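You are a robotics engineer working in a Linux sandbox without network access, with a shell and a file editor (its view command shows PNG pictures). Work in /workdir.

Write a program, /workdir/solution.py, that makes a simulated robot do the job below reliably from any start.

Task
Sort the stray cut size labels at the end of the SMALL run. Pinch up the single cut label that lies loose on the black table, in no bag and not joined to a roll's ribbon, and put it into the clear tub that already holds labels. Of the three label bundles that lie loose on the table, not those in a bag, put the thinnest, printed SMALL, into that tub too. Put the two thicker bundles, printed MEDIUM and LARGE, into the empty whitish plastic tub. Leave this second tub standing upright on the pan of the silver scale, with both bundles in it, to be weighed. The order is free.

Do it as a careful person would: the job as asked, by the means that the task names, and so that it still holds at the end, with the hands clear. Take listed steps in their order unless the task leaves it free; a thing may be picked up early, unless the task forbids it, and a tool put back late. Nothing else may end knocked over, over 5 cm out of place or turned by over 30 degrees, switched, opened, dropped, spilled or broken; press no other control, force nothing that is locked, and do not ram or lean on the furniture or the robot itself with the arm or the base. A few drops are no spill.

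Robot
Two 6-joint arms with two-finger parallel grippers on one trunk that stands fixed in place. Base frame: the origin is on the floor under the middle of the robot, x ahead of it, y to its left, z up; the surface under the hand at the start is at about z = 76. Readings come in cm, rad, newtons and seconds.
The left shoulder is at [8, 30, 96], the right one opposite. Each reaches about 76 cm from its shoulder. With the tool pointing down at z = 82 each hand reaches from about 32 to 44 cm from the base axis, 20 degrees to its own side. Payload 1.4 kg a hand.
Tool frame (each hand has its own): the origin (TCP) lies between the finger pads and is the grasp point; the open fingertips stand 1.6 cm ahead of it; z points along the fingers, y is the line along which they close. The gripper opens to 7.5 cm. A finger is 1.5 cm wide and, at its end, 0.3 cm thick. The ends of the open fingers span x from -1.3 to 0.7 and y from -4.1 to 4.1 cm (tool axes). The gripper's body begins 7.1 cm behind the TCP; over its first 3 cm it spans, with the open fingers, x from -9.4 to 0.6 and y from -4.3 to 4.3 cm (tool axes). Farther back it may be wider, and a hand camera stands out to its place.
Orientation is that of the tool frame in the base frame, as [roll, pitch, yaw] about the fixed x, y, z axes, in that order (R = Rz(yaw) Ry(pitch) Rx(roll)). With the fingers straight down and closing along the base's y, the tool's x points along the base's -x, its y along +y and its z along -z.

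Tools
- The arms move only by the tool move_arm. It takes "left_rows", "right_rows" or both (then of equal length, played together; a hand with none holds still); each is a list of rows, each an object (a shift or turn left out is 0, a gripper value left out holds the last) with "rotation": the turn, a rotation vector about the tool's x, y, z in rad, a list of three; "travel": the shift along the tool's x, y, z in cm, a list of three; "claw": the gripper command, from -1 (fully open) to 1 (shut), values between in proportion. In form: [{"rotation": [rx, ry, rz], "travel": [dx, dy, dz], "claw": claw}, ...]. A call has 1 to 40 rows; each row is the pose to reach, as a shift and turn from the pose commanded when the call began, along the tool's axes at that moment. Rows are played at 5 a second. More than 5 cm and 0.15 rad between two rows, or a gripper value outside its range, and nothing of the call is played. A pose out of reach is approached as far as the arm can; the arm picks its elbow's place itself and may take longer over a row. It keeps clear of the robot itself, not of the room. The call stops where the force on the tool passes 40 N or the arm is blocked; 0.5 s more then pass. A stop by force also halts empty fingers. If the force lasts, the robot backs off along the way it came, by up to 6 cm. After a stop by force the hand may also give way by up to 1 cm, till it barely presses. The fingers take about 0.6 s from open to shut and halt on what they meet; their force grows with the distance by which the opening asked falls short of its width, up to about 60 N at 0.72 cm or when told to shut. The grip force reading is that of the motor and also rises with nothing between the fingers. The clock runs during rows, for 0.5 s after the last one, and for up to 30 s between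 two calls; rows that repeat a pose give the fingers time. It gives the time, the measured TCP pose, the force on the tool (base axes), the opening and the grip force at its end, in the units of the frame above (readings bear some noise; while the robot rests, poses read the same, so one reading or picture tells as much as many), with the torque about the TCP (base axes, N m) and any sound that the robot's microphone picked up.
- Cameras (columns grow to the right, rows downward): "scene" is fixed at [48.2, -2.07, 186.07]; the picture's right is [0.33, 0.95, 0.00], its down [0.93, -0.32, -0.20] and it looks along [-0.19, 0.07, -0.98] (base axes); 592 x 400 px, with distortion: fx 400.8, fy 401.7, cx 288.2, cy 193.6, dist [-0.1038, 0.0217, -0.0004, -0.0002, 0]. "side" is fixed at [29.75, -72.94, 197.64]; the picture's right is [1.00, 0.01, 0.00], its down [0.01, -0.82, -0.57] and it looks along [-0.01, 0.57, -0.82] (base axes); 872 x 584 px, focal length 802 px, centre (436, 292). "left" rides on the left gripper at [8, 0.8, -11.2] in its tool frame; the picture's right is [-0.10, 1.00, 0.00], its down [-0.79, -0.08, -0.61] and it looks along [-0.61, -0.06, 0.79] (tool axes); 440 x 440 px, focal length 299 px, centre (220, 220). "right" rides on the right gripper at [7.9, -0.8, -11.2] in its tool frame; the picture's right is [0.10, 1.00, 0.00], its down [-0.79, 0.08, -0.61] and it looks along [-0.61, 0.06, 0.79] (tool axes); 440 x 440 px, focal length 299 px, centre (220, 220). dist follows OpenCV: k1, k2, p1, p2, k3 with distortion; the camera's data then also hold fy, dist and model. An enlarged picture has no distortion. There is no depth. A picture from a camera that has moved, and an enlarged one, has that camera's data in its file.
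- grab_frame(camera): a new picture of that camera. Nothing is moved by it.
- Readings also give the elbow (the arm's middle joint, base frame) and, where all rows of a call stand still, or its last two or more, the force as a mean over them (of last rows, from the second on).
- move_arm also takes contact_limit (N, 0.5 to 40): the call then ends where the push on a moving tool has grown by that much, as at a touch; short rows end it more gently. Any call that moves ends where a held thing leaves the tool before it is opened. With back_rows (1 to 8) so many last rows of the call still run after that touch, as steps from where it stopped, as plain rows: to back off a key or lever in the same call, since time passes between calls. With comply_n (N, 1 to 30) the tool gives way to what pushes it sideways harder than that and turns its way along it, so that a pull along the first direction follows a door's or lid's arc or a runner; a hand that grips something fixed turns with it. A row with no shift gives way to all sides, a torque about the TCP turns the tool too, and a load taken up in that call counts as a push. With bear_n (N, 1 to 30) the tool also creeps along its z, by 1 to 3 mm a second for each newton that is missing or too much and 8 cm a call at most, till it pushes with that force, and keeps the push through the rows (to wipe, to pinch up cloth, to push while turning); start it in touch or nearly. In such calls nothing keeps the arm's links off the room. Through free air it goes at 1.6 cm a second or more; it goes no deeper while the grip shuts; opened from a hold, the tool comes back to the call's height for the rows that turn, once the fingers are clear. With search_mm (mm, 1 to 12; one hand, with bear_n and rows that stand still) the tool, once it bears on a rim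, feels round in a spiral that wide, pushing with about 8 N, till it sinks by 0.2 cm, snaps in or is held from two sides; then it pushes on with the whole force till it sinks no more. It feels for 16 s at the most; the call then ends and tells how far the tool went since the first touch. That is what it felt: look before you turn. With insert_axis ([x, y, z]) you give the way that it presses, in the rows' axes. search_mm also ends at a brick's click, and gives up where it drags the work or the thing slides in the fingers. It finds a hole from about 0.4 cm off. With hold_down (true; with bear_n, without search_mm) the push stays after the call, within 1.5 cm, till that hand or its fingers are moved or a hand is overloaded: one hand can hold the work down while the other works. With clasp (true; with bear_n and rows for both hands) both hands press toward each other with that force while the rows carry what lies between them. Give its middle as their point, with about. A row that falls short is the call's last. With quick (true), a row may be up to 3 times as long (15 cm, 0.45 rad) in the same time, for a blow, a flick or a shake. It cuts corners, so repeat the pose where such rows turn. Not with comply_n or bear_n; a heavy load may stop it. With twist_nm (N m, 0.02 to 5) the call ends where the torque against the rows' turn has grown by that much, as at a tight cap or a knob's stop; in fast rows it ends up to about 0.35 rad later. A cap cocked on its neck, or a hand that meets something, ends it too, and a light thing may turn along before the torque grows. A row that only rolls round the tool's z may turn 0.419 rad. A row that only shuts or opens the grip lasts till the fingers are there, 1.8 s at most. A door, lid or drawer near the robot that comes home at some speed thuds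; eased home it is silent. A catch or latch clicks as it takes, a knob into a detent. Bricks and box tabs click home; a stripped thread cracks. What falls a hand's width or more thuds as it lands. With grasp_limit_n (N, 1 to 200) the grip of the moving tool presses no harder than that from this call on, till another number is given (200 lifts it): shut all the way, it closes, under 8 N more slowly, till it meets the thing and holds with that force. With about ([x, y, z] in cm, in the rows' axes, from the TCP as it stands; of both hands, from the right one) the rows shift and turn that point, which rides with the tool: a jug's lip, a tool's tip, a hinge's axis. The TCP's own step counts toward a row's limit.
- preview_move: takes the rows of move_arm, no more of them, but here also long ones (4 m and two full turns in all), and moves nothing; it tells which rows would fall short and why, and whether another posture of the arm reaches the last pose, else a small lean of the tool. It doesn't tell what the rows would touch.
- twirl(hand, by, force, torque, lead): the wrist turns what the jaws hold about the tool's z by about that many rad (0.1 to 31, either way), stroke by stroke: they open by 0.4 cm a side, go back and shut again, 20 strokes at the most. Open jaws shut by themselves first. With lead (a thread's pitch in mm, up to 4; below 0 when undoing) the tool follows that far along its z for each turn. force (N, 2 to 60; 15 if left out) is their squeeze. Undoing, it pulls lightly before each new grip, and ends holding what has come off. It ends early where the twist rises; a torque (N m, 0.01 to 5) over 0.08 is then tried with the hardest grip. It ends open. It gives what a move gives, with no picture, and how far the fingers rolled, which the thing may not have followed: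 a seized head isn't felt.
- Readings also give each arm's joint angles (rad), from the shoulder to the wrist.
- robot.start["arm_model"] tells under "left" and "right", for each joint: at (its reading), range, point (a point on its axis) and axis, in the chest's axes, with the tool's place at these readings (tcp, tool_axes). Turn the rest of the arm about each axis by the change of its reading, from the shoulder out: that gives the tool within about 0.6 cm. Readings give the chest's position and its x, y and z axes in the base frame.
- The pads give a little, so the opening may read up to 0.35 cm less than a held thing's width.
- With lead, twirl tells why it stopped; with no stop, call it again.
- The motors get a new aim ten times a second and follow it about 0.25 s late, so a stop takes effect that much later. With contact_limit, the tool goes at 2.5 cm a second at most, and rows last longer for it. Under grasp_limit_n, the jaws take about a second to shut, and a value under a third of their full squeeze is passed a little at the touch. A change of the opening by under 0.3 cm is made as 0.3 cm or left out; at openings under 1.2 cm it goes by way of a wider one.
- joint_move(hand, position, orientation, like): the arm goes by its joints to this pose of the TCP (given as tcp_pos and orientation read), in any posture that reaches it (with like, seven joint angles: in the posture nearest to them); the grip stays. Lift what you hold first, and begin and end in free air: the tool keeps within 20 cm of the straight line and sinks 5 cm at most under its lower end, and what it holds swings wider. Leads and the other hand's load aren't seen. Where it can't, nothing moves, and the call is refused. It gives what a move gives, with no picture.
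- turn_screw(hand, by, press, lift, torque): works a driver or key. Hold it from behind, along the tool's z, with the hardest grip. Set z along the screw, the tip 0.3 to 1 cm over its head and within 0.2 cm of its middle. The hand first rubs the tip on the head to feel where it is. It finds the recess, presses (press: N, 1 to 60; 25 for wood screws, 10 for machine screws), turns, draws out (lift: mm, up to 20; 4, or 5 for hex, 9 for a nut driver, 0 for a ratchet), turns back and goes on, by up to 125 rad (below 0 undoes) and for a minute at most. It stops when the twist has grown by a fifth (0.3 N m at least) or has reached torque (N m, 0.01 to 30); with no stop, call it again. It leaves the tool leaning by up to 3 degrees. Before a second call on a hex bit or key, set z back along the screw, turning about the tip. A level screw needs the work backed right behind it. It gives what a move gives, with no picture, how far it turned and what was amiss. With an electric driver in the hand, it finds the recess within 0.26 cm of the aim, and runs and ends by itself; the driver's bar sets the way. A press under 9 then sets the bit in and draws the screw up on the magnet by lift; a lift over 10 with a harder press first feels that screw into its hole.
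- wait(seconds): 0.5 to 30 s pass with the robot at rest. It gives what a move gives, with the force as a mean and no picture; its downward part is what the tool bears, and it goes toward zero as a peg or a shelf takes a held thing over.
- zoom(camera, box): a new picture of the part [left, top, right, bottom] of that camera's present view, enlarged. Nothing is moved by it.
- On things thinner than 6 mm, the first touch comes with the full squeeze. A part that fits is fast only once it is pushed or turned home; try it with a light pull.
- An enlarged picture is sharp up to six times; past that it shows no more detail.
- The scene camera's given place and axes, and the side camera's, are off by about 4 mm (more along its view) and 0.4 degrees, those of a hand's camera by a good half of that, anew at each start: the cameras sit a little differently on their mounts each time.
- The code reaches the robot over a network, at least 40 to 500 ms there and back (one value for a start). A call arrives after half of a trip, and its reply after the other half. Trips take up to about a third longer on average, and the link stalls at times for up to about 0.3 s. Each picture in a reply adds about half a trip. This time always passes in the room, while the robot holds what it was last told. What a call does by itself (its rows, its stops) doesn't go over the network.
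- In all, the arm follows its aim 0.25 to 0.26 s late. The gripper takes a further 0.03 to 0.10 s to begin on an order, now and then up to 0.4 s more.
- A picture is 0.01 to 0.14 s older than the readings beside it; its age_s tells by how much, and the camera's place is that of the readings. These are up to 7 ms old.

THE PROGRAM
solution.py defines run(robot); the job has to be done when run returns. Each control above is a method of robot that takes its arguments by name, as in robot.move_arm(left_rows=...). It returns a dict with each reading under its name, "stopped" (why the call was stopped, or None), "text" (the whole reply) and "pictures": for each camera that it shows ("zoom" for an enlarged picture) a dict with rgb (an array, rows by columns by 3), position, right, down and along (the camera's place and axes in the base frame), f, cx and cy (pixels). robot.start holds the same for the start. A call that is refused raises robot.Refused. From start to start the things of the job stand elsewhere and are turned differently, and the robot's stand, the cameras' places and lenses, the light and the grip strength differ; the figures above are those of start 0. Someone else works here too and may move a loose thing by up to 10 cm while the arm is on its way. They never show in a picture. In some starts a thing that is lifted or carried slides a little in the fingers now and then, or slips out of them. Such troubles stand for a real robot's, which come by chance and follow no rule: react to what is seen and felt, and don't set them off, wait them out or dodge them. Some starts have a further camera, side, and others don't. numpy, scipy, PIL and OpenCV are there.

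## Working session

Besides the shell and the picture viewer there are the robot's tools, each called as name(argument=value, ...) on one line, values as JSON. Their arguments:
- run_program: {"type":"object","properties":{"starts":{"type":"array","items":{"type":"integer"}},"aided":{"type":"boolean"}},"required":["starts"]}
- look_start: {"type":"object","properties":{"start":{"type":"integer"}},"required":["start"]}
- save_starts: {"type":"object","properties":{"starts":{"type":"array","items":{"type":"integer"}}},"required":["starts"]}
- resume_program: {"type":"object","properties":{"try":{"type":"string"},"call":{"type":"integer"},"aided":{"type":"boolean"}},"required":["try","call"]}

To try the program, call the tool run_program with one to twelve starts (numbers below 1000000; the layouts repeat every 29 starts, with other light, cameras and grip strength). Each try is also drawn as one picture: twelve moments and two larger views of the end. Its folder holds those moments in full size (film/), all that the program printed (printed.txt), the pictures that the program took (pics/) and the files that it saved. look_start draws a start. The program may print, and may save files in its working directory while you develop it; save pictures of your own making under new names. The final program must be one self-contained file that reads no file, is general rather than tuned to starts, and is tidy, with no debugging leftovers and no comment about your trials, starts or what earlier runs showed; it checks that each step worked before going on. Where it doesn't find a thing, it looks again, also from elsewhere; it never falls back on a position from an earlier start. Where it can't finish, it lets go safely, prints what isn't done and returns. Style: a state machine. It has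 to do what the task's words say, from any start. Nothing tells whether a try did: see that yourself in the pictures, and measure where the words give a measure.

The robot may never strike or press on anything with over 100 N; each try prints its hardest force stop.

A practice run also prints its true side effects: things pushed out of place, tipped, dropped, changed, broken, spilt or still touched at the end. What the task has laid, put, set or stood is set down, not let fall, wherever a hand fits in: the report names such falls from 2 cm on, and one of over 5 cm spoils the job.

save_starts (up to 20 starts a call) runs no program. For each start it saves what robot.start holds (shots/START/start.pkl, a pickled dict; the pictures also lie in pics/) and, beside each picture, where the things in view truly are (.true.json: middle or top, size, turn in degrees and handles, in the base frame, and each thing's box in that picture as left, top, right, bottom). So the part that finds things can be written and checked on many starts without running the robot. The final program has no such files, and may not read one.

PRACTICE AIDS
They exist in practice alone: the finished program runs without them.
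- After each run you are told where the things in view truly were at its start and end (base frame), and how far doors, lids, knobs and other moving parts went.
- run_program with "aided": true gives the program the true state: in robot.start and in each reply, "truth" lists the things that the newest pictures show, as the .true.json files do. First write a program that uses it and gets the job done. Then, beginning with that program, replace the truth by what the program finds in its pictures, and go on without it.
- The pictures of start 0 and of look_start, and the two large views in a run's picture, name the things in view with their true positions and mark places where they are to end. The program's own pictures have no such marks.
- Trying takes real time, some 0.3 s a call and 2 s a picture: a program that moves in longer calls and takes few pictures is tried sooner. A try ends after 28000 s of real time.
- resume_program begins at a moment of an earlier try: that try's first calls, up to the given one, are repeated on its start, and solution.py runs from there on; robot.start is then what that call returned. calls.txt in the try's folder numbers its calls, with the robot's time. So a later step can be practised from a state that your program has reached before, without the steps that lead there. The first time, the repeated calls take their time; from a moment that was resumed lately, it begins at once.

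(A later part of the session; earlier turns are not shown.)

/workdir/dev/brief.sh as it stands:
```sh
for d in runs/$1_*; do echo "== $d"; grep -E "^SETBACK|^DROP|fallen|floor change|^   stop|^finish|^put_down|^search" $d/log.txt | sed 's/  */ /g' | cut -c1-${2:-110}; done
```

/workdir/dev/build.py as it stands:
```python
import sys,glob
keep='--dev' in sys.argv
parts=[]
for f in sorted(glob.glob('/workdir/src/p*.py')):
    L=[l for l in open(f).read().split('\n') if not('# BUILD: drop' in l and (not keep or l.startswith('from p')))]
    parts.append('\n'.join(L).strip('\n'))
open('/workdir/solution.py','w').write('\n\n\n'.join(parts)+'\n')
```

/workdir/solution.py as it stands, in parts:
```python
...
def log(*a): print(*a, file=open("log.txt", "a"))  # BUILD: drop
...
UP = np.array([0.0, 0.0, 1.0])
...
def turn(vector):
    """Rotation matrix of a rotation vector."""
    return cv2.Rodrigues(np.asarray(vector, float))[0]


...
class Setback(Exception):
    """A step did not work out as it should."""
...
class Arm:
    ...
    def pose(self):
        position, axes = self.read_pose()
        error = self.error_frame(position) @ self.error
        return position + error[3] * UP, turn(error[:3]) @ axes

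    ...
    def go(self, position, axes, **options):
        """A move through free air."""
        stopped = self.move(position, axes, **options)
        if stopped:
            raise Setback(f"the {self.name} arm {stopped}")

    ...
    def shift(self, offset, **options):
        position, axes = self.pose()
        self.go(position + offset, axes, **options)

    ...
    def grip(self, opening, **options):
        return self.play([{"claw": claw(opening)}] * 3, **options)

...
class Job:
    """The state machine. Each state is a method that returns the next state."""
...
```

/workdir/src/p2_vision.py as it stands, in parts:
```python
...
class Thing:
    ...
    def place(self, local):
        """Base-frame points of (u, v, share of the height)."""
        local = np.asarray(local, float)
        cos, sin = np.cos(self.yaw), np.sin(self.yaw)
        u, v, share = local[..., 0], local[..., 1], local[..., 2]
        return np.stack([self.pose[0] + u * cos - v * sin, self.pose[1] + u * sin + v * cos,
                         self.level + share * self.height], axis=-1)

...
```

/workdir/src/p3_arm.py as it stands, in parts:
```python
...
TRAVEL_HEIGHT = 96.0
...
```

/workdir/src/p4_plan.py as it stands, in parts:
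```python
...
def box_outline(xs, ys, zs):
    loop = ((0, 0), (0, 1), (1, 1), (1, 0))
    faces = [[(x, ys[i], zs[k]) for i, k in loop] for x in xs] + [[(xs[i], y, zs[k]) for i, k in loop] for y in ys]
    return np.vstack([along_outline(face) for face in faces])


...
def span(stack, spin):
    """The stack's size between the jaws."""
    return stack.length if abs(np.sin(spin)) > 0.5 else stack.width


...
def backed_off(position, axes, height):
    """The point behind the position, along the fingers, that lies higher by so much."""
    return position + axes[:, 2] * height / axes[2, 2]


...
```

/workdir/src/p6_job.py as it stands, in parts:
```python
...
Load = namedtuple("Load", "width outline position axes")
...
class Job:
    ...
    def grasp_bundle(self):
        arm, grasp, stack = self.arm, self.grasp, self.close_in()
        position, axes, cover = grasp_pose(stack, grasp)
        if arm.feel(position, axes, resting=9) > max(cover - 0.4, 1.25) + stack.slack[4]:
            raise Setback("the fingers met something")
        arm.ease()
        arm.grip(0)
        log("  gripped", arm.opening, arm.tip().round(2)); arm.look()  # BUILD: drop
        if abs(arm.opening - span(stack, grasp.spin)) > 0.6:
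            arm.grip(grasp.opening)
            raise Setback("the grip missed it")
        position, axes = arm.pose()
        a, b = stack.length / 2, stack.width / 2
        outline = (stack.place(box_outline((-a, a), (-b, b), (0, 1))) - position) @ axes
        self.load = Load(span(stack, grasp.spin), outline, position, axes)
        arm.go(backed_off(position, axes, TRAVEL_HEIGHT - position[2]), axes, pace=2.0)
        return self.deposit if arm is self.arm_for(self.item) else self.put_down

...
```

View /workdir/v/m.png

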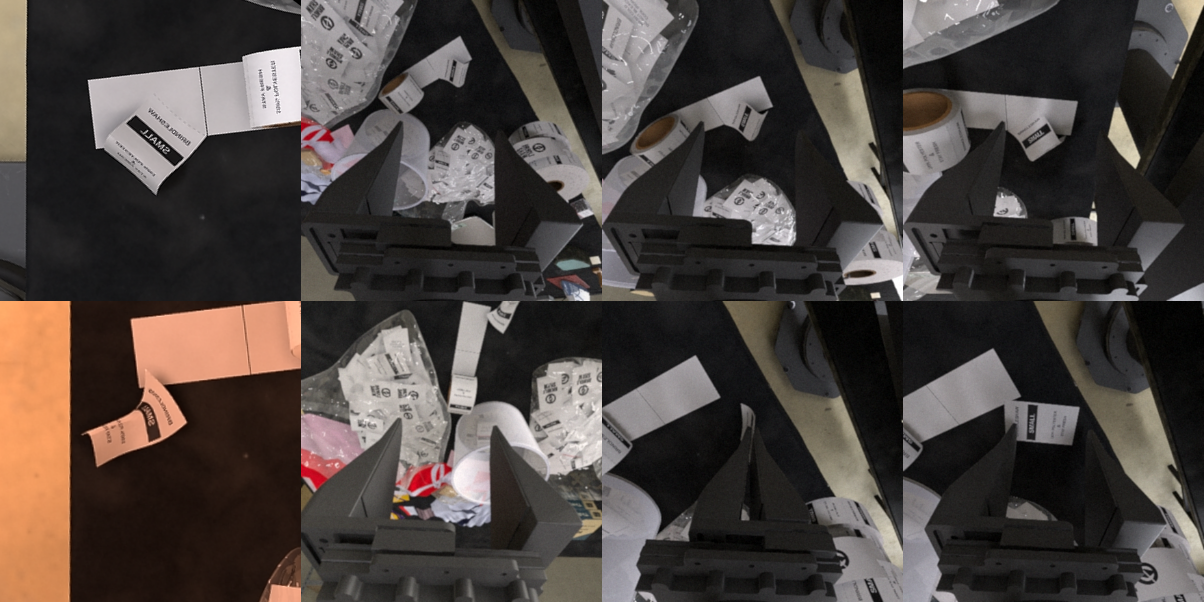

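```bash
cd /workdir; cat > dev/x_drop3.py <<'E'


_deposit, _choose = Job.deposit, Job.choose
ATTEMPTS = 9
def choose(self):
    self.todo &= {"label"}
    return _choose(self)
def deposit(self):
    self.drops = getattr(self, "drops", 0) + 1
    if self.drops > 4:
        return _deposit(self)
    arm = self.arm
    position, axes = arm.pose()
    if self.drops == 1:
        self.origin = position.copy()
    rng = np.random.default_rng(int(abs(position[0]) * 1e4))
    goal = self.origin + [rng.uniform(1, 3), rng.uniform(1.5, 5), rng.uniform(-0.5, 2.5)]
    arm.go(goal, turn(rng.uniform(-0.5, 0.5) * UP) @ axes, pace=1.5)
    arm.grip(1.5)
    arm.shift(4 * UP)
    arm.grip(0)
    log("DROP", self.item, goal.round(1), arm.opening)
    raise Setback("provoked drop")
Job.deposit, Job.choose = deposit, choose
E
python3 dev/build.py --dev; cat dev/x_drop3.py >> solution.py
```

```text
(no output)
```

run_program(starts=[51,52,54], aided=true)

```text
start 51: the program ran to its end; ended at 146 s after 93 calls; force stops 0; side effects: none; picture: runs/028_start51/film.png
truly, at the start (base frame, cm): single cut label middle [32.5, -25.0, 76.0], its own corners [[31.4, -21.9, 76.0], [29.2, -24.6, 76.0], [33.6, -28.1, 76.1], [35.8, -25.3, 76.0]], 100% lying open; label tub middle [52.3, -24.2, 81.9], turned -90.0 degrees; bundle of 100 SMALL labels middle [34.2, 13.6, 76.8], turned -117.0 degrees; bundle of 150 MEDIUM labels middle [33.5, 23.6, 77.2], turned 63.0 degrees; spare tub middle [47.0, 17.0, 81.9], turned -90.0 degrees; bundle of 200 LARGE labels middle [39.1, 31.2, 77.6], turned 83.0 degrees; kitchen scale pan top [64.0, 21.8, 77.8], turned 0.0 degrees; fourth label of the ribbon middle [43.1, -30.7, 80.9], its own corners [[41.0, -28.7, 80.1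], [40.5, -32.2, 80.1], [45.3, -32.8, 80.3], [45.8, -29.3, 80.3]], 99% lying open; label roll middle [43.1, -30.7, 78.7], turned -97.0 degrees; second label of the ribbon middle [40.6, -30.4, 76.0], its own corners [[43.6, -29.1, 76.0], [43.2, -32.5, 76.0], [37.6, -31.8, 76.0], [38.1, -28.4, 76.0]], 100% lying open; end label of the ribbon middle [35.0, -29.7, 76.0], its own corners [[38.0, -28.4, 76.0], [37.6, -31.8, 76.0], [32.0, -31.1, 76.0], [32.4, -27.7, 76.0]], 100% lying open; care label middle [41.2, -38.0, 76.2], its own corners [[44.5, -38.6, 76.0], [43.3, -35.4, 76.1], [38.0, -37.2, 76.1], [39.2, -40.5, 76.2]], 100% lying open; brand label middle [45.1, -36.6, 76.1], its own corners [[48.3, -37.3, 76.1], [47.2, -34.0, 76.1], [41.8, -35.8, 76.2], [43.0, -39.1, 76.2]], 100% lying open; care label middle [38.1, -39.8, 76.7], its own corners [[35.1, -38.4, 76.6], [35.4, -41.8, 76.6], [41.0, -41.2, 76.4], [40.6, -37.7, 76.3]], 100% lying open; brand label middle [44.2, -38.8, 76.7], its own corners [[43.4, -35.5, 76.3], [41.0, -38.0, 76.4], [44.9, -42.0, 76.8], [47.4, -39.5, 77.0]], 100% lying open; brand label middle [44.5, -39.2, 76.9], its own corners [[42.5, -41.9, 76.8], [45.9, -42.1, 77.0], [46.3, -36.5, 76.5], [42.8, -36.3, 76.3]], 100% lying open
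truly, at the end (base frame, cm): single cut label middle [52.2, -25.3, 77.2], its own corners [[53.6, -23.2, 77.3], [50.4, -24.2, 76.7], [50.9, -27.0, 76.6], [54.3, -26.7, 76.7]], 81% lying open; label tub middle [52.3, -24.2, 81.9], turned -90.0 degrees; bundle of 100 SMALL labels middle [34.2, 13.6, 76.8], turned -117.0 degrees; bundle of 150 MEDIUM labels middle [33.5, 23.6, 77.2], turned 63.0 degrees; spare tub middle [47.0, 17.0, 81.9], turned -90.0 degrees; bundle of 200 LARGE labels middle [39.1, 31.2, 77.6], turned 83.0 degrees; kitchen scale pan top [64.0, 21.8, 77.8], turned 0.0 degrees; concrete weight middle [43.2, 56.1, 78.6], turned -90.0 degrees; brand label middle [38.9, -42.9, 76.1], its own corners [[38.4, -39.6, 76.0], [35.7, -41.9, 76.1], [39.4, -46.1, 76.1], [42.0, -43.9, 76.1]], 100% lying open; care label middle [38.1, -39.8, 76.7], its own corners [[35.1, -38.4, 76.6], [35.4, -41.8, 76.6], [41.0, -41.2, 76.4], [40.6, -37.7, 76.3]], 100% lying open; size label middle [38.0, -39.9, 76.3], its own corners [[34.8, -39.2, 76.7], [35.9, -42.5, 76.5], [41.3, -40.6, 76.3], [40.1, -37.3, 76.2]], 100% lying open; care label middle [41.8, -47.0, 76.2], its own corners [[42.6, -50.2, 76.3], [45.1, -47.7, 76.3], [41.1, -43.7, 76.0], [38.6, -46.2, 76.1]], 100% lying open; size label middle [40.0, -41.7, 76.8], its own corners [[39.2, -44.8, 76.7], [42.5, -43.7, 76.4], [40.8, -38.4, 77.2], [37.5, -39.5, 77.4]], 100% lying open; care label middle [40.3, -42.3, 76.2], its own corners [[38.2, -39.7, 76.2], [37.0, -43.0, 76.2], [42.3, -44.9, 76.2], [43.5, -41.6, 76.2]], 100% lying open; care label middle [43.9, -48.2, 76.2], its own corners [[46.5, -50.2, 76.0], [46.9, -46.8, 76.1], [41.3, -46.0, 76.0], [40.9, -49.6, 76.2]], 100% lying open; care label middle [42.6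, -43.6, 76.4], its own corners [[45.4, -45.3, 76.4], [45.3, -41.8, 76.6], [39.7, -42.0, 76.3], [39.8, -45.5, 76.1]], 100% lying open
label: provoked drop
label: provoked drop
label: provoked drop
label: provoked drop
Done.

start 52: the program ran to its end; ended at 244 s after 166 calls; force stops 0; side effects: none; picture: runs/028_start52/film.png
truly, at the start (base frame, cm): single cut label middle [32.5, -20.0, 76.0], its own corners [[31.4, -16.9, 76.0], [29.2, -19.6, 76.0], [33.6, -23.1, 76.1], [35.8, -20.3, 76.0]], 100% lying open; label tub middle [52.3, -19.2, 81.9], turned -90.0 degrees; bundle of 100 SMALL labels middle [33.7, 12.1, 76.8], turned -133.0 degrees; bundle of 150 MEDIUM labels middle [33.5, 20.2, 77.2], turned 161.0 degrees; spare tub middle [47.0, 22.0, 81.9], turned -90.0 degrees; bundle of 200 LARGE labels middle [31.9, 32.9, 77.6], turned 50.0 degrees; kitchen scale pan top [64.0, 26.8, 77.8], turned 0.0 degrees; fourth label of the ribbon middle [43.1, -25.7, 80.9], its own corners [[41.0, -23.7, 80.1], [40.5, -27.2, 80.1], [45.3, -27.8, 80.3], [45.8, -24.3, 80.3]], 99% lying open; label roll middle [43.1, -25.7, 78.7], turned -97.0 degrees; care label middle [38.1, -34.8, 76.7], its own corners [[35.1, -33.4, 76.6], [35.4, -36.8, 76.6], [41.0, -36.2, 76.4], [40.6, -32.7, 76.3]], 100% lying open; care label middle [41.2, -33.0, 76.2], its own corners [[44.5, -33.6, 76.0], [43.3, -30.4, 76.1], [38.0, -32.2, 76.1], [39.2, -35.5, 76.2]], 100% lying open; third label of the ribbon middle [45.2, -26.0, 77.8], its own corners [[45.8, -24.3, 80.3], [45.4, -27.8, 80.3], [43.2, -27.5, 76.0], [43.7, -24.1, 76.0]], 54% lying open; size label middle [41.1, -34.8, 76.5], its own corners [[38.0, -33.4, 77.1], [38.4, -36.9, 76.8], [44.1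, -36.2, 76.5], [43.7, -32.7, 76.6]], 100% lying open; brand label middle [44.5, -34.2, 76.9], its own corners [[42.5, -36.9, 76.8], [45.9, -37.1, 77.0], [46.3, -31.5, 76.5], [42.8, -31.3, 76.3]], 100% lying open; brand label middle [44.2, -33.8, 76.7], its own corners [[43.4, -30.5, 76.3], [41.0, -33.0, 76.4], [44.9, -37.0, 76.8], [47.4, -34.5, 77.0]], 100% lying open; size label middle [38.0, -34.9, 76.3], its own corners [[34.8, -34.2, 76.7], [35.9, -37.5, 76.5], [41.3, -35.6, 76.3], [40.1, -32.3, 76.2]], 100% lying open
truly, at the end (base frame, cm): single cut label middle [36.9, -6.7, 77.2], its own corners [[35.5, -9.1, 76.8], [38.5, -8.8, 76.9], [36.7, -4.1, 76.0], [36.2, -4.9, 79.3]], 81% lying open; label tub middle [52.3, -19.2, 81.9], turned -90.0 degrees; bundle of 100 SMALL labels middle [33.7, 12.1, 76.8], turned -133.0 degrees; bundle of 150 MEDIUM labels middle [33.5, 20.2, 77.2], turned 161.0 degrees; spare tub middle [47.0, 22.0, 81.9], turned -90.0 degrees; bundle of 200 LARGE labels middle [31.9, 32.9, 77.6], turned 50.0 degrees; kitchen scale pan top [64.0, 26.8, 77.8], turned 0.0 degrees; concrete weight middle [43.2, 61.1, 78.6], turned -90.0 degrees; brand label middle [38.9, -37.9, 76.1], its own corners [[38.4, -34.6, 76.0], [35.7, -36.9, 76.1], [39.4, -41.1, 76.1], [42.0, -38.9, 76.1]], 100% lying open; care label middle [41.8, -42.0, 76.2], its own corners [[42.6, -45.2, 76.3], [45.1, -42.7, 76.3], [41.1, -38.7, 76.0], [38.6, -41.2, 76.1]], 100% lying open; care label middle [38.1, -34.8, 76.7], its own corners [[35.1, -33.4, 76.6], [35.4, -36.8, 76.6], [41.0, -36.2, 76.4], [40.6, -32.7, 76.3]], 100% lying open; size label middle [40.0, -36.7, 76.8], its own corners [[39.2, -39.8, 76.7], [42.5, -38.7, 76.4], [40.8, -33.4, 77.2], [37.5, -34.5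, 77.4]], 100% lying open; size label middle [38.0, -34.9, 76.3], its own corners [[34.8, -34.2, 76.7], [35.9, -37.5, 76.5], [41.3, -35.6, 76.3], [40.1, -32.3, 76.2]], 100% lying open; care label middle [40.3, -37.3, 76.2], its own corners [[38.2, -34.7, 76.2], [37.0, -38.0, 76.2], [42.3, -39.9, 76.2], [43.5, -36.6, 76.2]], 100% lying open; care label middle [43.9, -43.2, 76.2], its own corners [[46.5, -45.2, 76.0], [46.9, -41.8, 76.1], [41.3, -41.0, 76.0], [40.9, -44.6, 76.2]], 100% lying open; care label middle [42.6, -38.6, 76.4], its own corners [[45.4, -40.3, 76.4], [45.3, -36.8, 76.6], [39.7, -37.0, 76.3], [39.8, -40.5, 76.1]], 100% lying open
label: provoked drop
label: provoked drop
label: the label cannot be found
label: the label cannot be found
label: the label cannot be found
Not done: the label is not at the label tub.

start 54: the program ran to its end; ended at 106 s after 120 calls; force stops 0; side effects: none; picture: runs/028_start54/film.png
truly, at the start (base frame, cm): single cut label middle [27.5, -20.0, 76.0], its own corners [[26.4, -16.9, 76.0], [24.2, -19.6, 76.0], [28.6, -23.1, 76.1], [30.8, -20.3, 76.0]], 100% lying open; label tub middle [47.3, -19.2, 81.9], turned -90.0 degrees; bundle of 100 SMALL labels middle [27.5, 12.1, 76.8], turned 30.0 degrees; bundle of 150 MEDIUM labels middle [29.2, 21.8, 77.2], turned -98.0 degrees; spare tub middle [42.0, 22.0, 81.9], turned -90.0 degrees; bundle of 200 LARGE labels middle [34.5, 38.6, 77.6], turned -25.0 degrees; kitchen scale pan top [59.0, 26.8, 77.8], turned 0.0 degrees; fourth label of the ribbon middle [38.1, -25.7, 80.9], its own corners [[36.0, -23.7, 80.1], [35.5, -27.2, 80.1], [40.3, -27.8, 80.3], [40.8, -24.3, 80.3]], 99% lying open; label roll middle [38.1, -25.7,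 78.7], turned -97.0 degrees; third label of the ribbon middle [40.2, -26.0, 77.8], its own corners [[40.8, -24.3, 80.3], [40.4, -27.8, 80.3], [38.2, -27.5, 76.0], [38.7, -24.1, 76.0]], 54% lying open; brand label middle [39.5, -34.2, 76.9], its own corners [[37.5, -36.9, 76.8], [40.9, -37.1, 77.0], [41.3, -31.5, 76.5], [37.8, -31.3, 76.3]], 100% lying open; brand label middle [39.2, -33.8, 76.7], its own corners [[38.4, -30.5, 76.3], [36.0, -33.0, 76.4], [39.9, -37.0, 76.8], [42.4, -34.5, 77.0]], 100% lying open; care label middle [42.6, -32.3, 76.5], its own corners [[43.7, -35.4, 76.8], [45.9, -32.6, 76.5], [41.5, -29.2, 76.4], [39.3, -31.8, 76.2]], 100% lying open; size label middle [41.2, -32.9, 76.4], its own corners [[42.0, -29.7, 76.3], [38.7, -30.8, 76.1], [40.3, -36.1, 76.4], [43.7, -35.0, 76.7]], 100% lying open; brand label middle [40.1, -31.6, 76.1], its own corners [[43.3, -32.3, 76.1], [42.2, -29.0, 76.1], [36.8, -30.8, 76.2], [38.0, -34.1, 76.2]], 100% lying open; brand label middle [42.7, -34.8, 77.1], its own corners [[39.7, -33.6, 77.2], [40.3, -37.1, 77.1], [45.8, -36.0, 76.6], [45.2, -32.6, 76.9]], 100% lying open
truly, at the end (base frame, cm): single cut label middle [66.0, -1.5, 76.8], its own corners [[68.8, -2.6, 77.3], [68.4, -0.2, 76.0], [63.3, -0.4, 76.0], [64.6, -3.1, 77.2]], 86% lying open; label tub middle [47.3, -19.2, 81.9], turned -90.0 degrees; bundle of 100 SMALL labels middle [27.5, 12.1, 76.8], turned 30.0 degrees; bundle of 150 MEDIUM labels middle [29.2, 21.8, 77.2], turned -98.0 degrees; spare tub middle [42.0, 22.0, 81.9], turned -90.0 degrees; bundle of 200 LARGE labels middle [34.5, 38.6, 77.6], turned -25.0 degrees; kitchen scale pan top [59.0, 26.8, 77.8], turned 0.0 degrees; concrete weight middle [38.2, 61.1, 78.6], turned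 -90.0 degrees; care label middle [36.8, -42.0, 76.2], its own corners [[37.6, -45.2, 76.3], [40.1, -42.7, 76.3], [36.1, -38.7, 76.0], [33.6, -41.2, 76.1]], 100% lying open; brand label middle [33.9, -37.9, 76.1], its own corners [[33.4, -34.6, 76.0], [30.7, -36.9, 76.1], [34.4, -41.1, 76.1], [37.0, -38.9, 76.1]], 100% lying open; care label middle [38.9, -43.2, 76.2], its own corners [[41.5, -45.2, 76.0], [41.9, -41.8, 76.1], [36.3, -41.0, 76.0], [35.9, -44.6, 76.2]], 100% lying open; size label middle [35.0, -36.7, 76.8], its own corners [[34.2, -39.8, 76.7], [37.5, -38.7, 76.4], [35.8, -33.4, 77.2], [32.5, -34.5, 77.4]], 100% lying open; care label middle [33.1, -34.8, 76.7], its own corners [[30.1, -33.4, 76.6], [30.4, -36.8, 76.6], [36.0, -36.2, 76.4], [35.6, -32.7, 76.3]], 100% lying open; care label middle [37.6, -38.6, 76.4], its own corners [[40.4, -40.3, 76.4], [40.3, -36.8, 76.6], [34.7, -37.0, 76.3], [34.8, -40.5, 76.1]], 100% lying open; care label middle [39.1, -40.0, 76.4], its own corners [[36.8, -42.4, 76.5], [40.2, -43.1, 76.5], [41.4, -37.6, 76.6], [38.0, -36.9, 76.4]], 100% lying open; brand label middle [39.2, -38.6, 76.8], its own corners [[37.4, -41.4, 76.4], [40.9, -41.5, 76.7], [41.0, -35.9, 76.9], [37.5, -35.8, 76.4]], 100% lying open
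label: provoked drop
label: no hand can get at it
label: no hand can get at it
label: no hand can get at it
label: no hand can get at it
label: no hand can get at it
label: no hand can get at it
label: no hand can get at it
label: no hand can get at it
Not done: the label is not at the label tub.
```

```bash
cd /workdir; for s in 51 52 54; do echo == $s; grep -E "DROP|fallen|pinched|SETBACK|T single|^pinch" runs/028_start$s/log.txt | sed 's/  */ /g; s/ label tub.*//; s/100 SMALL.*//' | uniq | cut -c1-100 | head -34; done
```

```text
== 51
 T single cu[32.5,-25.0,76.0]
pinch_label label 16.5 4
 T single cu[32.5,-25.0,76.0]
 pinched 0.15 [ 31.8 -25.3 78.1]
 T single cu[31.9,-25.3,78.6]
DROP label [ 34.1 -20.7 79.4] 0.15
SETBACK label provoked drop
 T single cu[19.6,-54.8,97.8]
DROP label [ 34.4 -22.5 80.5] 0.15
SETBACK label provoked drop
 T single cu[19.3,-54.8,97.9]
DROP label [ 33.9 -23.8 79.8] 0.15
SETBACK label provoked drop
 T single cu[19.5,-54.9,97.9]
DROP label [ 34.6 -20.8 81.5] 0.15
SETBACK label provoked drop
 T single cu[19.6,-55.0,97.8]
 T single cu[48.9,-24.8,96.0]
 T single cu[51.9,-24.6,92.0]
 T single cu[52.6,-24.5,86.4]
 T single cu[52.2,-24.5,80.6]
 T single cu[52.2,-25.3,77.2]
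== 52
 T single cu[32.5,-20.0,76.0]
pinch_label label 17.6 4
 T single cu[32.5,-20.0,76.0]
 pinched 0.15 [ 31. -19.7 77.8]
 T single cu[31.5,-19.9,78.2]
DROP label [ 32.6 -16.3 81.8] 0.15
SETBACK label provoked drop
 T single cu[20.1,-53.7,97.5]
DROP label [ 31.9 -17. 79. ] 0.0
SETBACK label provoked drop
 T single cu[288.1,234.6,173.2]
 T single cu[107.9,166.1,82.6]
 T single cu[208.4,-178.3,34.5]
 T single cu[144.8,-60.1,266.2]
 T single cu[135.7,-201.5,99.1]
 T single cu[239.4,-219.8,61.3]
 T single cu[36.9,-6.7,77.2]
SETBACK label the label cannot be found
 T single cu[36.9,-6.7,77.2]
 fallen label [45.6 2.4 77.5] 49 [45.2 2.5 1.8 0.4 76. ] 4.4 3.5 0.56 27.0 0.016129032258064516
 fallen label [50.4 6.3 77.5] 25 [48.9 6.5 0.1 0.4 76. ] 3.0 3.5 0.38 12.0 0.038461538461538464
 fallen label [38.1 -7.8 77.5] 25 [41. -7.2 0.3 0.4 76. ] 3.0 3.5 0.31 4.0 0.09615384615384616
 T single cu[36.9,-6.7,77.2]
SETBACK label the label cannot be found
 T single cu[36.9,-6.7,77.2]
 fallen label [45.6 2.4 77.5] 49 [45.2 2.5 1.8 0.4 76. ] 4.4 3.5 0.56 28.0 0.016129032258064516
 fallen label [37.8 -7.8 77.5] 26 [36.7 -8.9 1.8 0.4 76. ] 3.0 3.5 0.28 7.0 0.0
 fallen label [50.4 6.3 77.5] 25 [48.9 6.5 0.1 0.4 76. ] 3.0 3.5 0.39 12.0 0.038461538461538464
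 T single cu[36.9,-6.7,77.2]
SETBACK label the label cannot be found
 T single cu[36.9,-6.7,77.2]
 fallen label [45.6 2.4 77.5] 49 [45.2 2.5 1.8 0.4 76. ] 4.4 3.5 0.56 27.0 0.016129032258064516
 fallen label [50.4 6.3 77.5] 26 [48.9 6.5 0.1 0.4 76. ] 3.0 3.5 0.38 12.0 0.038461538461538464
 fallen label [37.8 -7.8 77.5] 26 [36.7 -8.9 1.8 0.4 76. ] 3.0 3.5 0.28 7.0 0.0
== 54
 T single cu[27.5,-20.0,76.0]
pinch_label label 17.1 5
 T single cu[27.5,-20.0,76.0]
 pinched 0.14 [ 26.8 -19.2 78.6]
 T single cu[26.9,-19.9,78.9]
DROP label [ 29. -15.2 81. ] 0.0
SETBACK label provoked drop
 T single cu[66.0,-1.5,76.8]
 fallen label [66.9 -1.2 77.5] 125 [67.5 -1.2 1.7 0.4 76. ] 3.0 3.5 0.54 114.0 0.6538461538461539
SETBACK label no hand can get at it
 T single cu[66.0,-1.5,76.8]
 fallen label [66.9 -1.2 77.5] 125 [67.5 -1.2 1.7 0.4 76. ] 3.0 3.5 0.55 116.0 0.6538461538461539
SETBACK label no hand can get at it
 T single cu[66.0,-1.5,76.8]
 fallen label [66.9 -1.2 77.5] 125 [67.5 -1.2 1.7 0.4 76. ] 3.0 3.5 0.54 116.0 0.6538461538461539
SETBACK label no hand can get at it
 T single cu[66.0,-1.5,76.8]
 fallen label [66.9 -1.2 77.5] 126 [67.5 -1.2 1.7 0.4 76. ] 3.0 3.5 0.54 116.0 0.6538461538461539
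SETBACK label no hand can get at it
 T single cu[66.0,-1.5,76.8]
 fallen label [66.9 -1.2 77.5] 125 [67.5 -1.2 1.7 0.4 76. ] 3.0 3.5 0.54 115.0 0.6538461538461539
SETBACK label no hand can get at it
 T single cu[66.0,-1.5,76.8]
 fallen label [66.9 -1.2 77.5] 125 [67.5 -1.2 1.7 0.4 76. ] 3.0 3.5 0.54 116.0 0.6538461538461539
SETBACK label no hand can get at it
 T single cu[66.0,-1.5,76.8]
 fallen label [66.9 -1.2 77.5] 126 [67.5 -1.2 1.7 0.4 76. ] 3.0 3.5 0.55 116.0 0.6538461538461539
SETBACK label no hand can get at it
 T single cu[66.0,-1.5,76.8]
 fallen label [66.9 -1.2 77.5] 126 [67.5 -1.2 1.7 0.4 76. ] 3.0 3.5 0.54 116.0 0.6538461538461539
SETBACK label no hand can get at it
 T single cu[66.0,-1.5,76.8]
 fallen label [66.9 -1.2 77.5] 126 [67.5 -1.2 1.7 0.4 76. ] 3.0 3.5 0.55 116.0 0.6538461538461539
```

```bash
cd /workdir; grep -E "gripped|^grasp_bundle" runs/025_start52/log.txt | sed 's/  */ /g' | tail -16 | tr '\n' '|'; grep "T " runs/025_start52/log.txt | tail -1 | cut -c1-300
python3 - <<'E'
p='src/p6_job.py'; s=open(p).read()
old=s[s.index("        if abs(arm.opening - span(stack, grasp.spin)) > 0.6:"):s.index("        arm.go(backed_off(position, axes, TRAVEL_HEIGHT - position[2]), axes, pace=2.0)\n        return self.deposit if")]
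new='''        sizes = [span(stack, grasp.spin)] if stack.printed else [stack.length, stack.width, stack.height]
        width = min(sizes, key=lambda size: abs(size - arm.opening))
        if abs(arm.opening - width) > 0.6:
            arm.grip(grasp.opening)
            raise Setback("the grip missed it")
        position, axes = arm.pose()
        a, b = stack.length / 2, stack.width / 2
        outline = (stack.place(box_outline((-a, a), (-b, b), (0, 1))) - position) @ axes
        self.load = Load(width, outline, position, axes)
'''
s=s.replace(old,new); open(p,'w').write(s)
E
python3 dev/build.py --dev; python3 -c "import solution"
```

```text
 gripped 5.58 [33.56 12.9 76.41]|grasp_bundle MEDIUM 334.0 41| gripped 2.33 [ 35.26 -27.52 76.99]|grasp_bundle SMALL 381.1 50| gripped 3.41 [39.39 10.24 76.16]|grasp_bundle MEDIUM 429.1 56| gripped 2.33 [37.02 16.25 76.59]|grasp_bundle MEDIUM 465.3 63| gripped 2.33 [ 35.39 -27.25 76.31]|grasp_bundle MEDIUM 509.6 69| gripped 2.33 [37.96 17.51 77.12]| rim gripped 0.34 [41.8 17.46 85.24]|grasp_bundle MEDIUM 580.4 79| gripped 2.29 [38.92 18.79 76.42]|grasp_bundle MEDIUM 626.1 87| gripped 2.33 [ 35.45 -26.82 76.58]|     T single cu[143.2,-47.4,0.8] label tub[54.9,-25.0,82.0]1 100 SMALL[57.5,-23.8,78.2]19 150 MEDIU[39.2,18.5,77.7]90 spare tub[64.3,26.4,83.7] 200 LARGE[63.4,26.6,79.8]
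```

run_program(starts=[116,118,119,120,121,122,123,124,125,126])

```text
start 116: the program ran to its end; ended at 318 s after 181 calls; force stops 0; side effects: none; picture: runs/029_start116/film.png
truly, at the start (base frame, cm): single cut label middle [27.5, -25.0, 76.0], its own corners [[26.4, -21.9, 76.0], [24.2, -24.6, 76.0], [28.6, -28.1, 76.1], [30.8, -25.3, 76.0]], 100% lying open; label tub middle [47.3, -24.2, 81.9], turned -90.0 degrees; bundle of 100 SMALL labels middle [28.1, 8.4, 76.8], turned 79.0 degrees; bundle of 150 MEDIUM labels middle [26.4, 24.4, 77.2], turned 43.0 degrees; spare tub middle [40.1, 14.6, 81.9], turned 90.0 degrees; bundle of 200 LARGE labels middle [36.2, 30.1, 77.6], turned -140.0 degrees; kitchen scale pan top [59.0, 21.8, 77.8], turned 0.0 degrees; fourth label of the ribbon middle [38.1, -30.7, 80.9], its own corners [[36.0, -28.7, 80.1], [35.5, -32.2, 80.1], [40.3, -32.8, 80.3], [40.8, -29.3, 80.3]], 99% lying open; label roll middle [38.1, -30.7, 78.7], turned -97.0 degrees; end label of the ribbon middle [30.0, -29.7, 76.0], its own corners [[33.0, -28.4, 76.0], [32.6, -31.8, 76.0], [27.0, -31.1, 76.0], [27.4, -27.7, 76.0]], 100% lying open; second label of the ribbon middle [35.6, -30.4, 76.0], its own corners [[38.6, -29.1, 76.0], [38.2, -32.5, 76.0], [32.6, -31.8, 76.0], [33.1, -28.4, 76.0]], 100% lying open; third label of the ribbon middle [40.2, -31.0, 77.8], its own corners [[40.8, -29.3, 80.3], [40.4, -32.8, 80.3], [38.2, -32.5, 76.0], [38.7, -29.1, 76.0]], 54% lying open; care label middle [33.1, -39.8, 76.7], its own corners [[30.1, -38.4, 76.6], [30.4, -41.8, 76.6], [36.0, -41.2, 76.4], [35.6, -37.7, 76.3]], 100% lying open; care label middle [36.2, -38.0, 76.2], its own corners [[39.5, -38.6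, 76.0], [38.3, -35.4, 76.1], [33.0, -37.2, 76.1], [34.2, -40.5, 76.2]], 100% lying open; size label middle [33.0, -39.9, 76.3], its own corners [[29.8, -39.2, 76.7], [30.9, -42.5, 76.5], [36.3, -40.6, 76.3], [35.1, -37.3, 76.2]], 100% lying open; brand label middle [34.3, -39.7, 76.1], its own corners [[33.5, -42.9, 76.1], [36.8, -41.9, 76.0], [35.2, -36.5, 76.1], [31.9, -37.5, 76.1]], 100% lying open
truly, at the end (base frame, cm): single cut label middle [47.6, -26.5, 76.8], its own corners [[49.1, -24.0, 76.8], [45.7, -24.8, 76.6], [45.9, -28.3, 77.1], [49.3, -28.6, 77.7]], 100% lying open; label tub middle [47.0, -24.5, 81.9], turned -91.0 degrees; bundle of 100 SMALL labels middle [46.2, -25.1, 77.5], turned -82.0 degrees; bundle of 150 MEDIUM labels middle [58.2, 20.7, 82.6], turned 57.0 degrees; spare tub middle [58.8, 20.8, 83.7], turned 86.0 degrees; bundle of 200 LARGE labels middle [59.3, 20.3, 79.8], turned -122.0 degrees; kitchen scale pan top [59.0, 21.8, 77.8], turned 0.0 degrees; concrete weight middle [38.2, 56.1, 78.6], turned -90.0 degrees; brand label middle [33.9, -42.9, 76.1], its own corners [[33.4, -39.6, 76.0], [30.7, -41.9, 76.1], [34.4, -46.1, 76.1], [37.0, -43.9, 76.1]], 100% lying open; care label middle [33.1, -39.8, 76.7], its own corners [[30.1, -38.4, 76.6], [30.4, -41.8, 76.6], [36.0, -41.2, 76.4], [35.6, -37.7, 76.3]], 100% lying open; care label middle [36.8, -47.0, 76.2], its own corners [[37.6, -50.2, 76.3], [40.1, -47.7, 76.3], [36.1, -43.7, 76.0], [33.6, -46.2, 76.1]], 100% lying open; size label middle [35.0, -41.7, 76.8], its own corners [[34.2, -44.8, 76.7], [37.5, -43.7, 76.4], [35.8, -38.4, 77.2], [32.5, -39.5, 77.4]], 100% lying open; size label middle [33.0, -39.9, 76.3], its own corners [[29.8, -39.2, 76.7], [30.9, -42.5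, 76.5], [36.3, -40.6, 76.3], [35.1, -37.3, 76.2]], 100% lying open; care label middle [35.3, -42.3, 76.2], its own corners [[33.2, -39.7, 76.2], [32.0, -43.0, 76.2], [37.3, -44.9, 76.2], [38.5, -41.6, 76.2]], 100% lying open; care label middle [38.9, -48.2, 76.2], its own corners [[41.5, -50.2, 76.0], [41.9, -46.8, 76.1], [36.3, -46.0, 76.0], [35.9, -49.6, 76.2]], 100% lying open; brand label middle [34.3, -39.7, 76.1], its own corners [[33.5, -42.9, 76.1], [36.8, -41.9, 76.0], [35.2, -36.5, 76.1], [31.9, -37.5, 76.1]], 100% lying open
truly, parts that move: kitchen scale tare button slides from 0 (shut) to 2 (open) mm: -0 at the start, -0 to -0 on the way, -0 at the end; top thread box lid turns from 0 (shut) to 150 (open) degrees: -0 at the start, -0 to -0 on the way, -0 at the end
Done.

start 118: the program ran to its end; ended at 265 s after 185 calls; force stops 1, the hardest at 40 N; side effects: none; picture: runs/029_start118/film.png
truly, at the start (base frame, cm): single cut label middle [32.5, -25.0, 76.0], its own corners [[31.4, -21.9, 76.0], [29.2, -24.6, 76.0], [33.6, -28.1, 76.1], [35.8, -25.3, 76.0]], 100% lying open; label tub middle [52.3, -24.2, 81.9], turned -90.0 degrees; bundle of 100 SMALL labels middle [34.0, 6.0, 76.8], turned -90.0 degrees; bundle of 150 MEDIUM labels middle [35.1, 14.6, 77.2], turned 180.0 degrees; spare tub middle [47.0, 17.0, 81.9], turned -90.0 degrees; bundle of 200 LARGE labels middle [36.6, 33.5, 77.6], turned 145.0 degrees; kitchen scale pan top [64.0, 21.8, 77.8], turned 0.0 degrees; fourth label of the ribbon middle [43.1, -30.7, 80.9], its own corners [[41.0, -28.7, 80.1], [40.5, -32.2, 80.1], [45.3, -32.8, 80.3], [45.8, -29.3, 80.3]], 99% lying open; label roll middle [43.1, -30.7, 78.7], turned -97.0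 degrees; third label of the ribbon middle [45.2, -31.0, 77.8], its own corners [[45.8, -29.3, 80.3], [45.4, -32.8, 80.3], [43.2, -32.5, 76.0], [43.7, -29.1, 76.0]], 54% lying open; second label of the ribbon middle [40.6, -30.4, 76.0], its own corners [[43.6, -29.1, 76.0], [43.2, -32.5, 76.0], [37.6, -31.8, 76.0], [38.1, -28.4, 76.0]], 100% lying open; end label of the ribbon middle [35.0, -29.7, 76.0], its own corners [[38.0, -28.4, 76.0], [37.6, -31.8, 76.0], [32.0, -31.1, 76.0], [32.4, -27.7, 76.0]], 100% lying open; care label middle [41.2, -38.0, 76.2], its own corners [[44.5, -38.6, 76.0], [43.3, -35.4, 76.1], [38.0, -37.2, 76.1], [39.2, -40.5, 76.2]], 100% lying open; brand label middle [45.1, -36.6, 76.1], its own corners [[48.3, -37.3, 76.1], [47.2, -34.0, 76.1], [41.8, -35.8, 76.2], [43.0, -39.1, 76.2]], 100% lying open; care label middle [38.1, -39.8, 76.7], its own corners [[35.1, -38.4, 76.6], [35.4, -41.8, 76.6], [41.0, -41.2, 76.4], [40.6, -37.7, 76.3]], 100% lying open; brand label middle [44.2, -38.8, 76.7], its own corners [[43.4, -35.5, 76.3], [41.0, -38.0, 76.4], [44.9, -42.0, 76.8], [47.4, -39.5, 77.0]], 100% lying open
truly, at the end (base frame, cm): single cut label middle [53.4, -24.6, 76.7], its own corners [[54.7, -21.6, 76.8], [51.3, -22.1, 76.8], [52.1, -27.6, 76.8], [55.6, -27.1, 76.8]], 100% lying open; label tub middle [52.6, -24.0, 81.9], turned -90.0 degrees; bundle of 100 SMALL labels middle [53.7, -24.0, 77.5], turned -84.0 degrees; bundle of 150 MEDIUM labels middle [63.8, 21.1, 82.6], turned -112.0 degrees; spare tub middle [63.9, 21.1, 83.7], turned -94.0 degrees; bundle of 200 LARGE labels middle [63.3, 21.5, 79.8], turned 67.0 degrees; kitchen scale pan top [64.0, 21.8, 77.8], turned 0.0 degrees; concrete weight middle [43.2,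 56.1, 78.6], turned -90.0 degrees; brand label middle [38.9, -42.9, 76.1], its own corners [[38.4, -39.6, 76.0], [35.7, -41.9, 76.1], [39.4, -46.1, 76.1], [42.0, -43.9, 76.1]], 100% lying open; care label middle [38.1, -39.8, 76.7], its own corners [[35.1, -38.4, 76.6], [35.4, -41.8, 76.6], [41.0, -41.2, 76.4], [40.6, -37.7, 76.3]], 100% lying open; size label middle [38.0, -39.9, 76.3], its own corners [[34.8, -39.2, 76.7], [35.9, -42.5, 76.5], [41.3, -40.6, 76.3], [40.1, -37.3, 76.2]], 100% lying open; care label middle [41.8, -47.0, 76.2], its own corners [[42.6, -50.2, 76.3], [45.1, -47.7, 76.3], [41.1, -43.7, 76.0], [38.6, -46.2, 76.1]], 100% lying open; size label middle [40.0, -41.7, 76.8], its own corners [[39.2, -44.8, 76.7], [42.5, -43.7, 76.4], [40.8, -38.4, 77.2], [37.5, -39.5, 77.4]], 100% lying open; care label middle [40.3, -42.3, 76.2], its own corners [[38.2, -39.7, 76.2], [37.0, -43.0, 76.2], [42.3, -44.9, 76.2], [43.5, -41.6, 76.2]], 100% lying open; brand label middle [39.3, -39.7, 76.1], its own corners [[38.5, -42.9, 76.1], [41.8, -41.9, 76.0], [40.2, -36.5, 76.1], [36.9, -37.5, 76.1]], 100% lying open; care label middle [43.9, -48.2, 76.2], its own corners [[46.5, -50.2, 76.0], [46.9, -46.8, 76.1], [41.3, -46.0, 76.0], [40.9, -49.6, 76.2]], 100% lying open
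truly, parts that move: kitchen scale tare button slides from 0 (shut) to 2 (open) mm: -0 at the start, -0 to -0 on the way, -0 at the end; top thread box lid turns from 0 (shut) to 150 (open) degrees: -0 at the start, -0 to -0 on the way, -0 at the end
Done.

start 119: the program ran to its end; ended at 263 s after 187 calls; force stops 0; side effects: none; picture: runs/029_start119/film.png
truly, at the start (base frame, cm): single cut label middle [27.5, -20.0, 76.0], its own corners [[26.4, -16.9, 76.0], [24.2, -19.6, 76.0], [28.6, -23.1, 76.1], [30.8, -20.3, 76.0]], 100% lying open; label tub middle [47.3, -19.2, 81.9], turned -90.0 degrees; bundle of 100 SMALL labels middle [27.4, 13.6, 76.8], turned 92.0 degrees; bundle of 150 MEDIUM labels middle [27.4, 20.3, 77.2], turned 175.0 degrees; spare tub middle [40.7, 23.6, 81.9], turned -93.0 degrees; bundle of 200 LARGE labels middle [32.5, 35.7, 77.6], turned 41.0 degrees; kitchen scale pan top [59.0, 26.8, 77.8], turned 0.0 degrees; fourth label of the ribbon middle [38.1, -25.7, 80.9], its own corners [[36.0, -23.7, 80.1], [35.5, -27.2, 80.1], [40.3, -27.8, 80.3], [40.8, -24.3, 80.3]], 99% lying open; label roll middle [38.1, -25.7, 78.7], turned -97.0 degrees; third label of the ribbon middle [40.2, -26.0, 77.8], its own corners [[40.8, -24.3, 80.3], [40.4, -27.8, 80.3], [38.2, -27.5, 76.0], [38.7, -24.1, 76.0]], 54% lying open; brand label middle [39.5, -34.2, 76.9], its own corners [[37.5, -36.9, 76.8], [40.9, -37.1, 77.0], [41.3, -31.5, 76.5], [37.8, -31.3, 76.3]], 100% lying open; brand label middle [39.2, -33.8, 76.7], its own corners [[38.4, -30.5, 76.3], [36.0, -33.0, 76.4], [39.9, -37.0, 76.8], [42.4, -34.5, 77.0]], 100% lying open; care label middle [42.6, -32.3, 76.5], its own corners [[43.7, -35.4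, 76.8], [45.9, -32.6, 76.5], [41.5, -29.2, 76.4], [39.3, -31.8, 76.2]], 100% lying open; size label middle [41.2, -32.9, 76.4], its own corners [[42.0, -29.7, 76.3], [38.7, -30.8, 76.1], [40.3, -36.1, 76.4], [43.7, -35.0, 76.7]], 100% lying open; brand label middle [40.1, -31.6, 76.1], its own corners [[43.3, -32.3, 76.1], [42.2, -29.0, 76.1], [36.8, -30.8, 76.2], [38.0, -34.1, 76.2]], 100% lying open; brand label middle [42.7, -34.8, 77.1], its own corners [[39.7, -33.6, 77.2], [40.3, -37.1, 77.1], [45.8, -36.0, 76.6], [45.2, -32.6, 76.9]], 100% lying open
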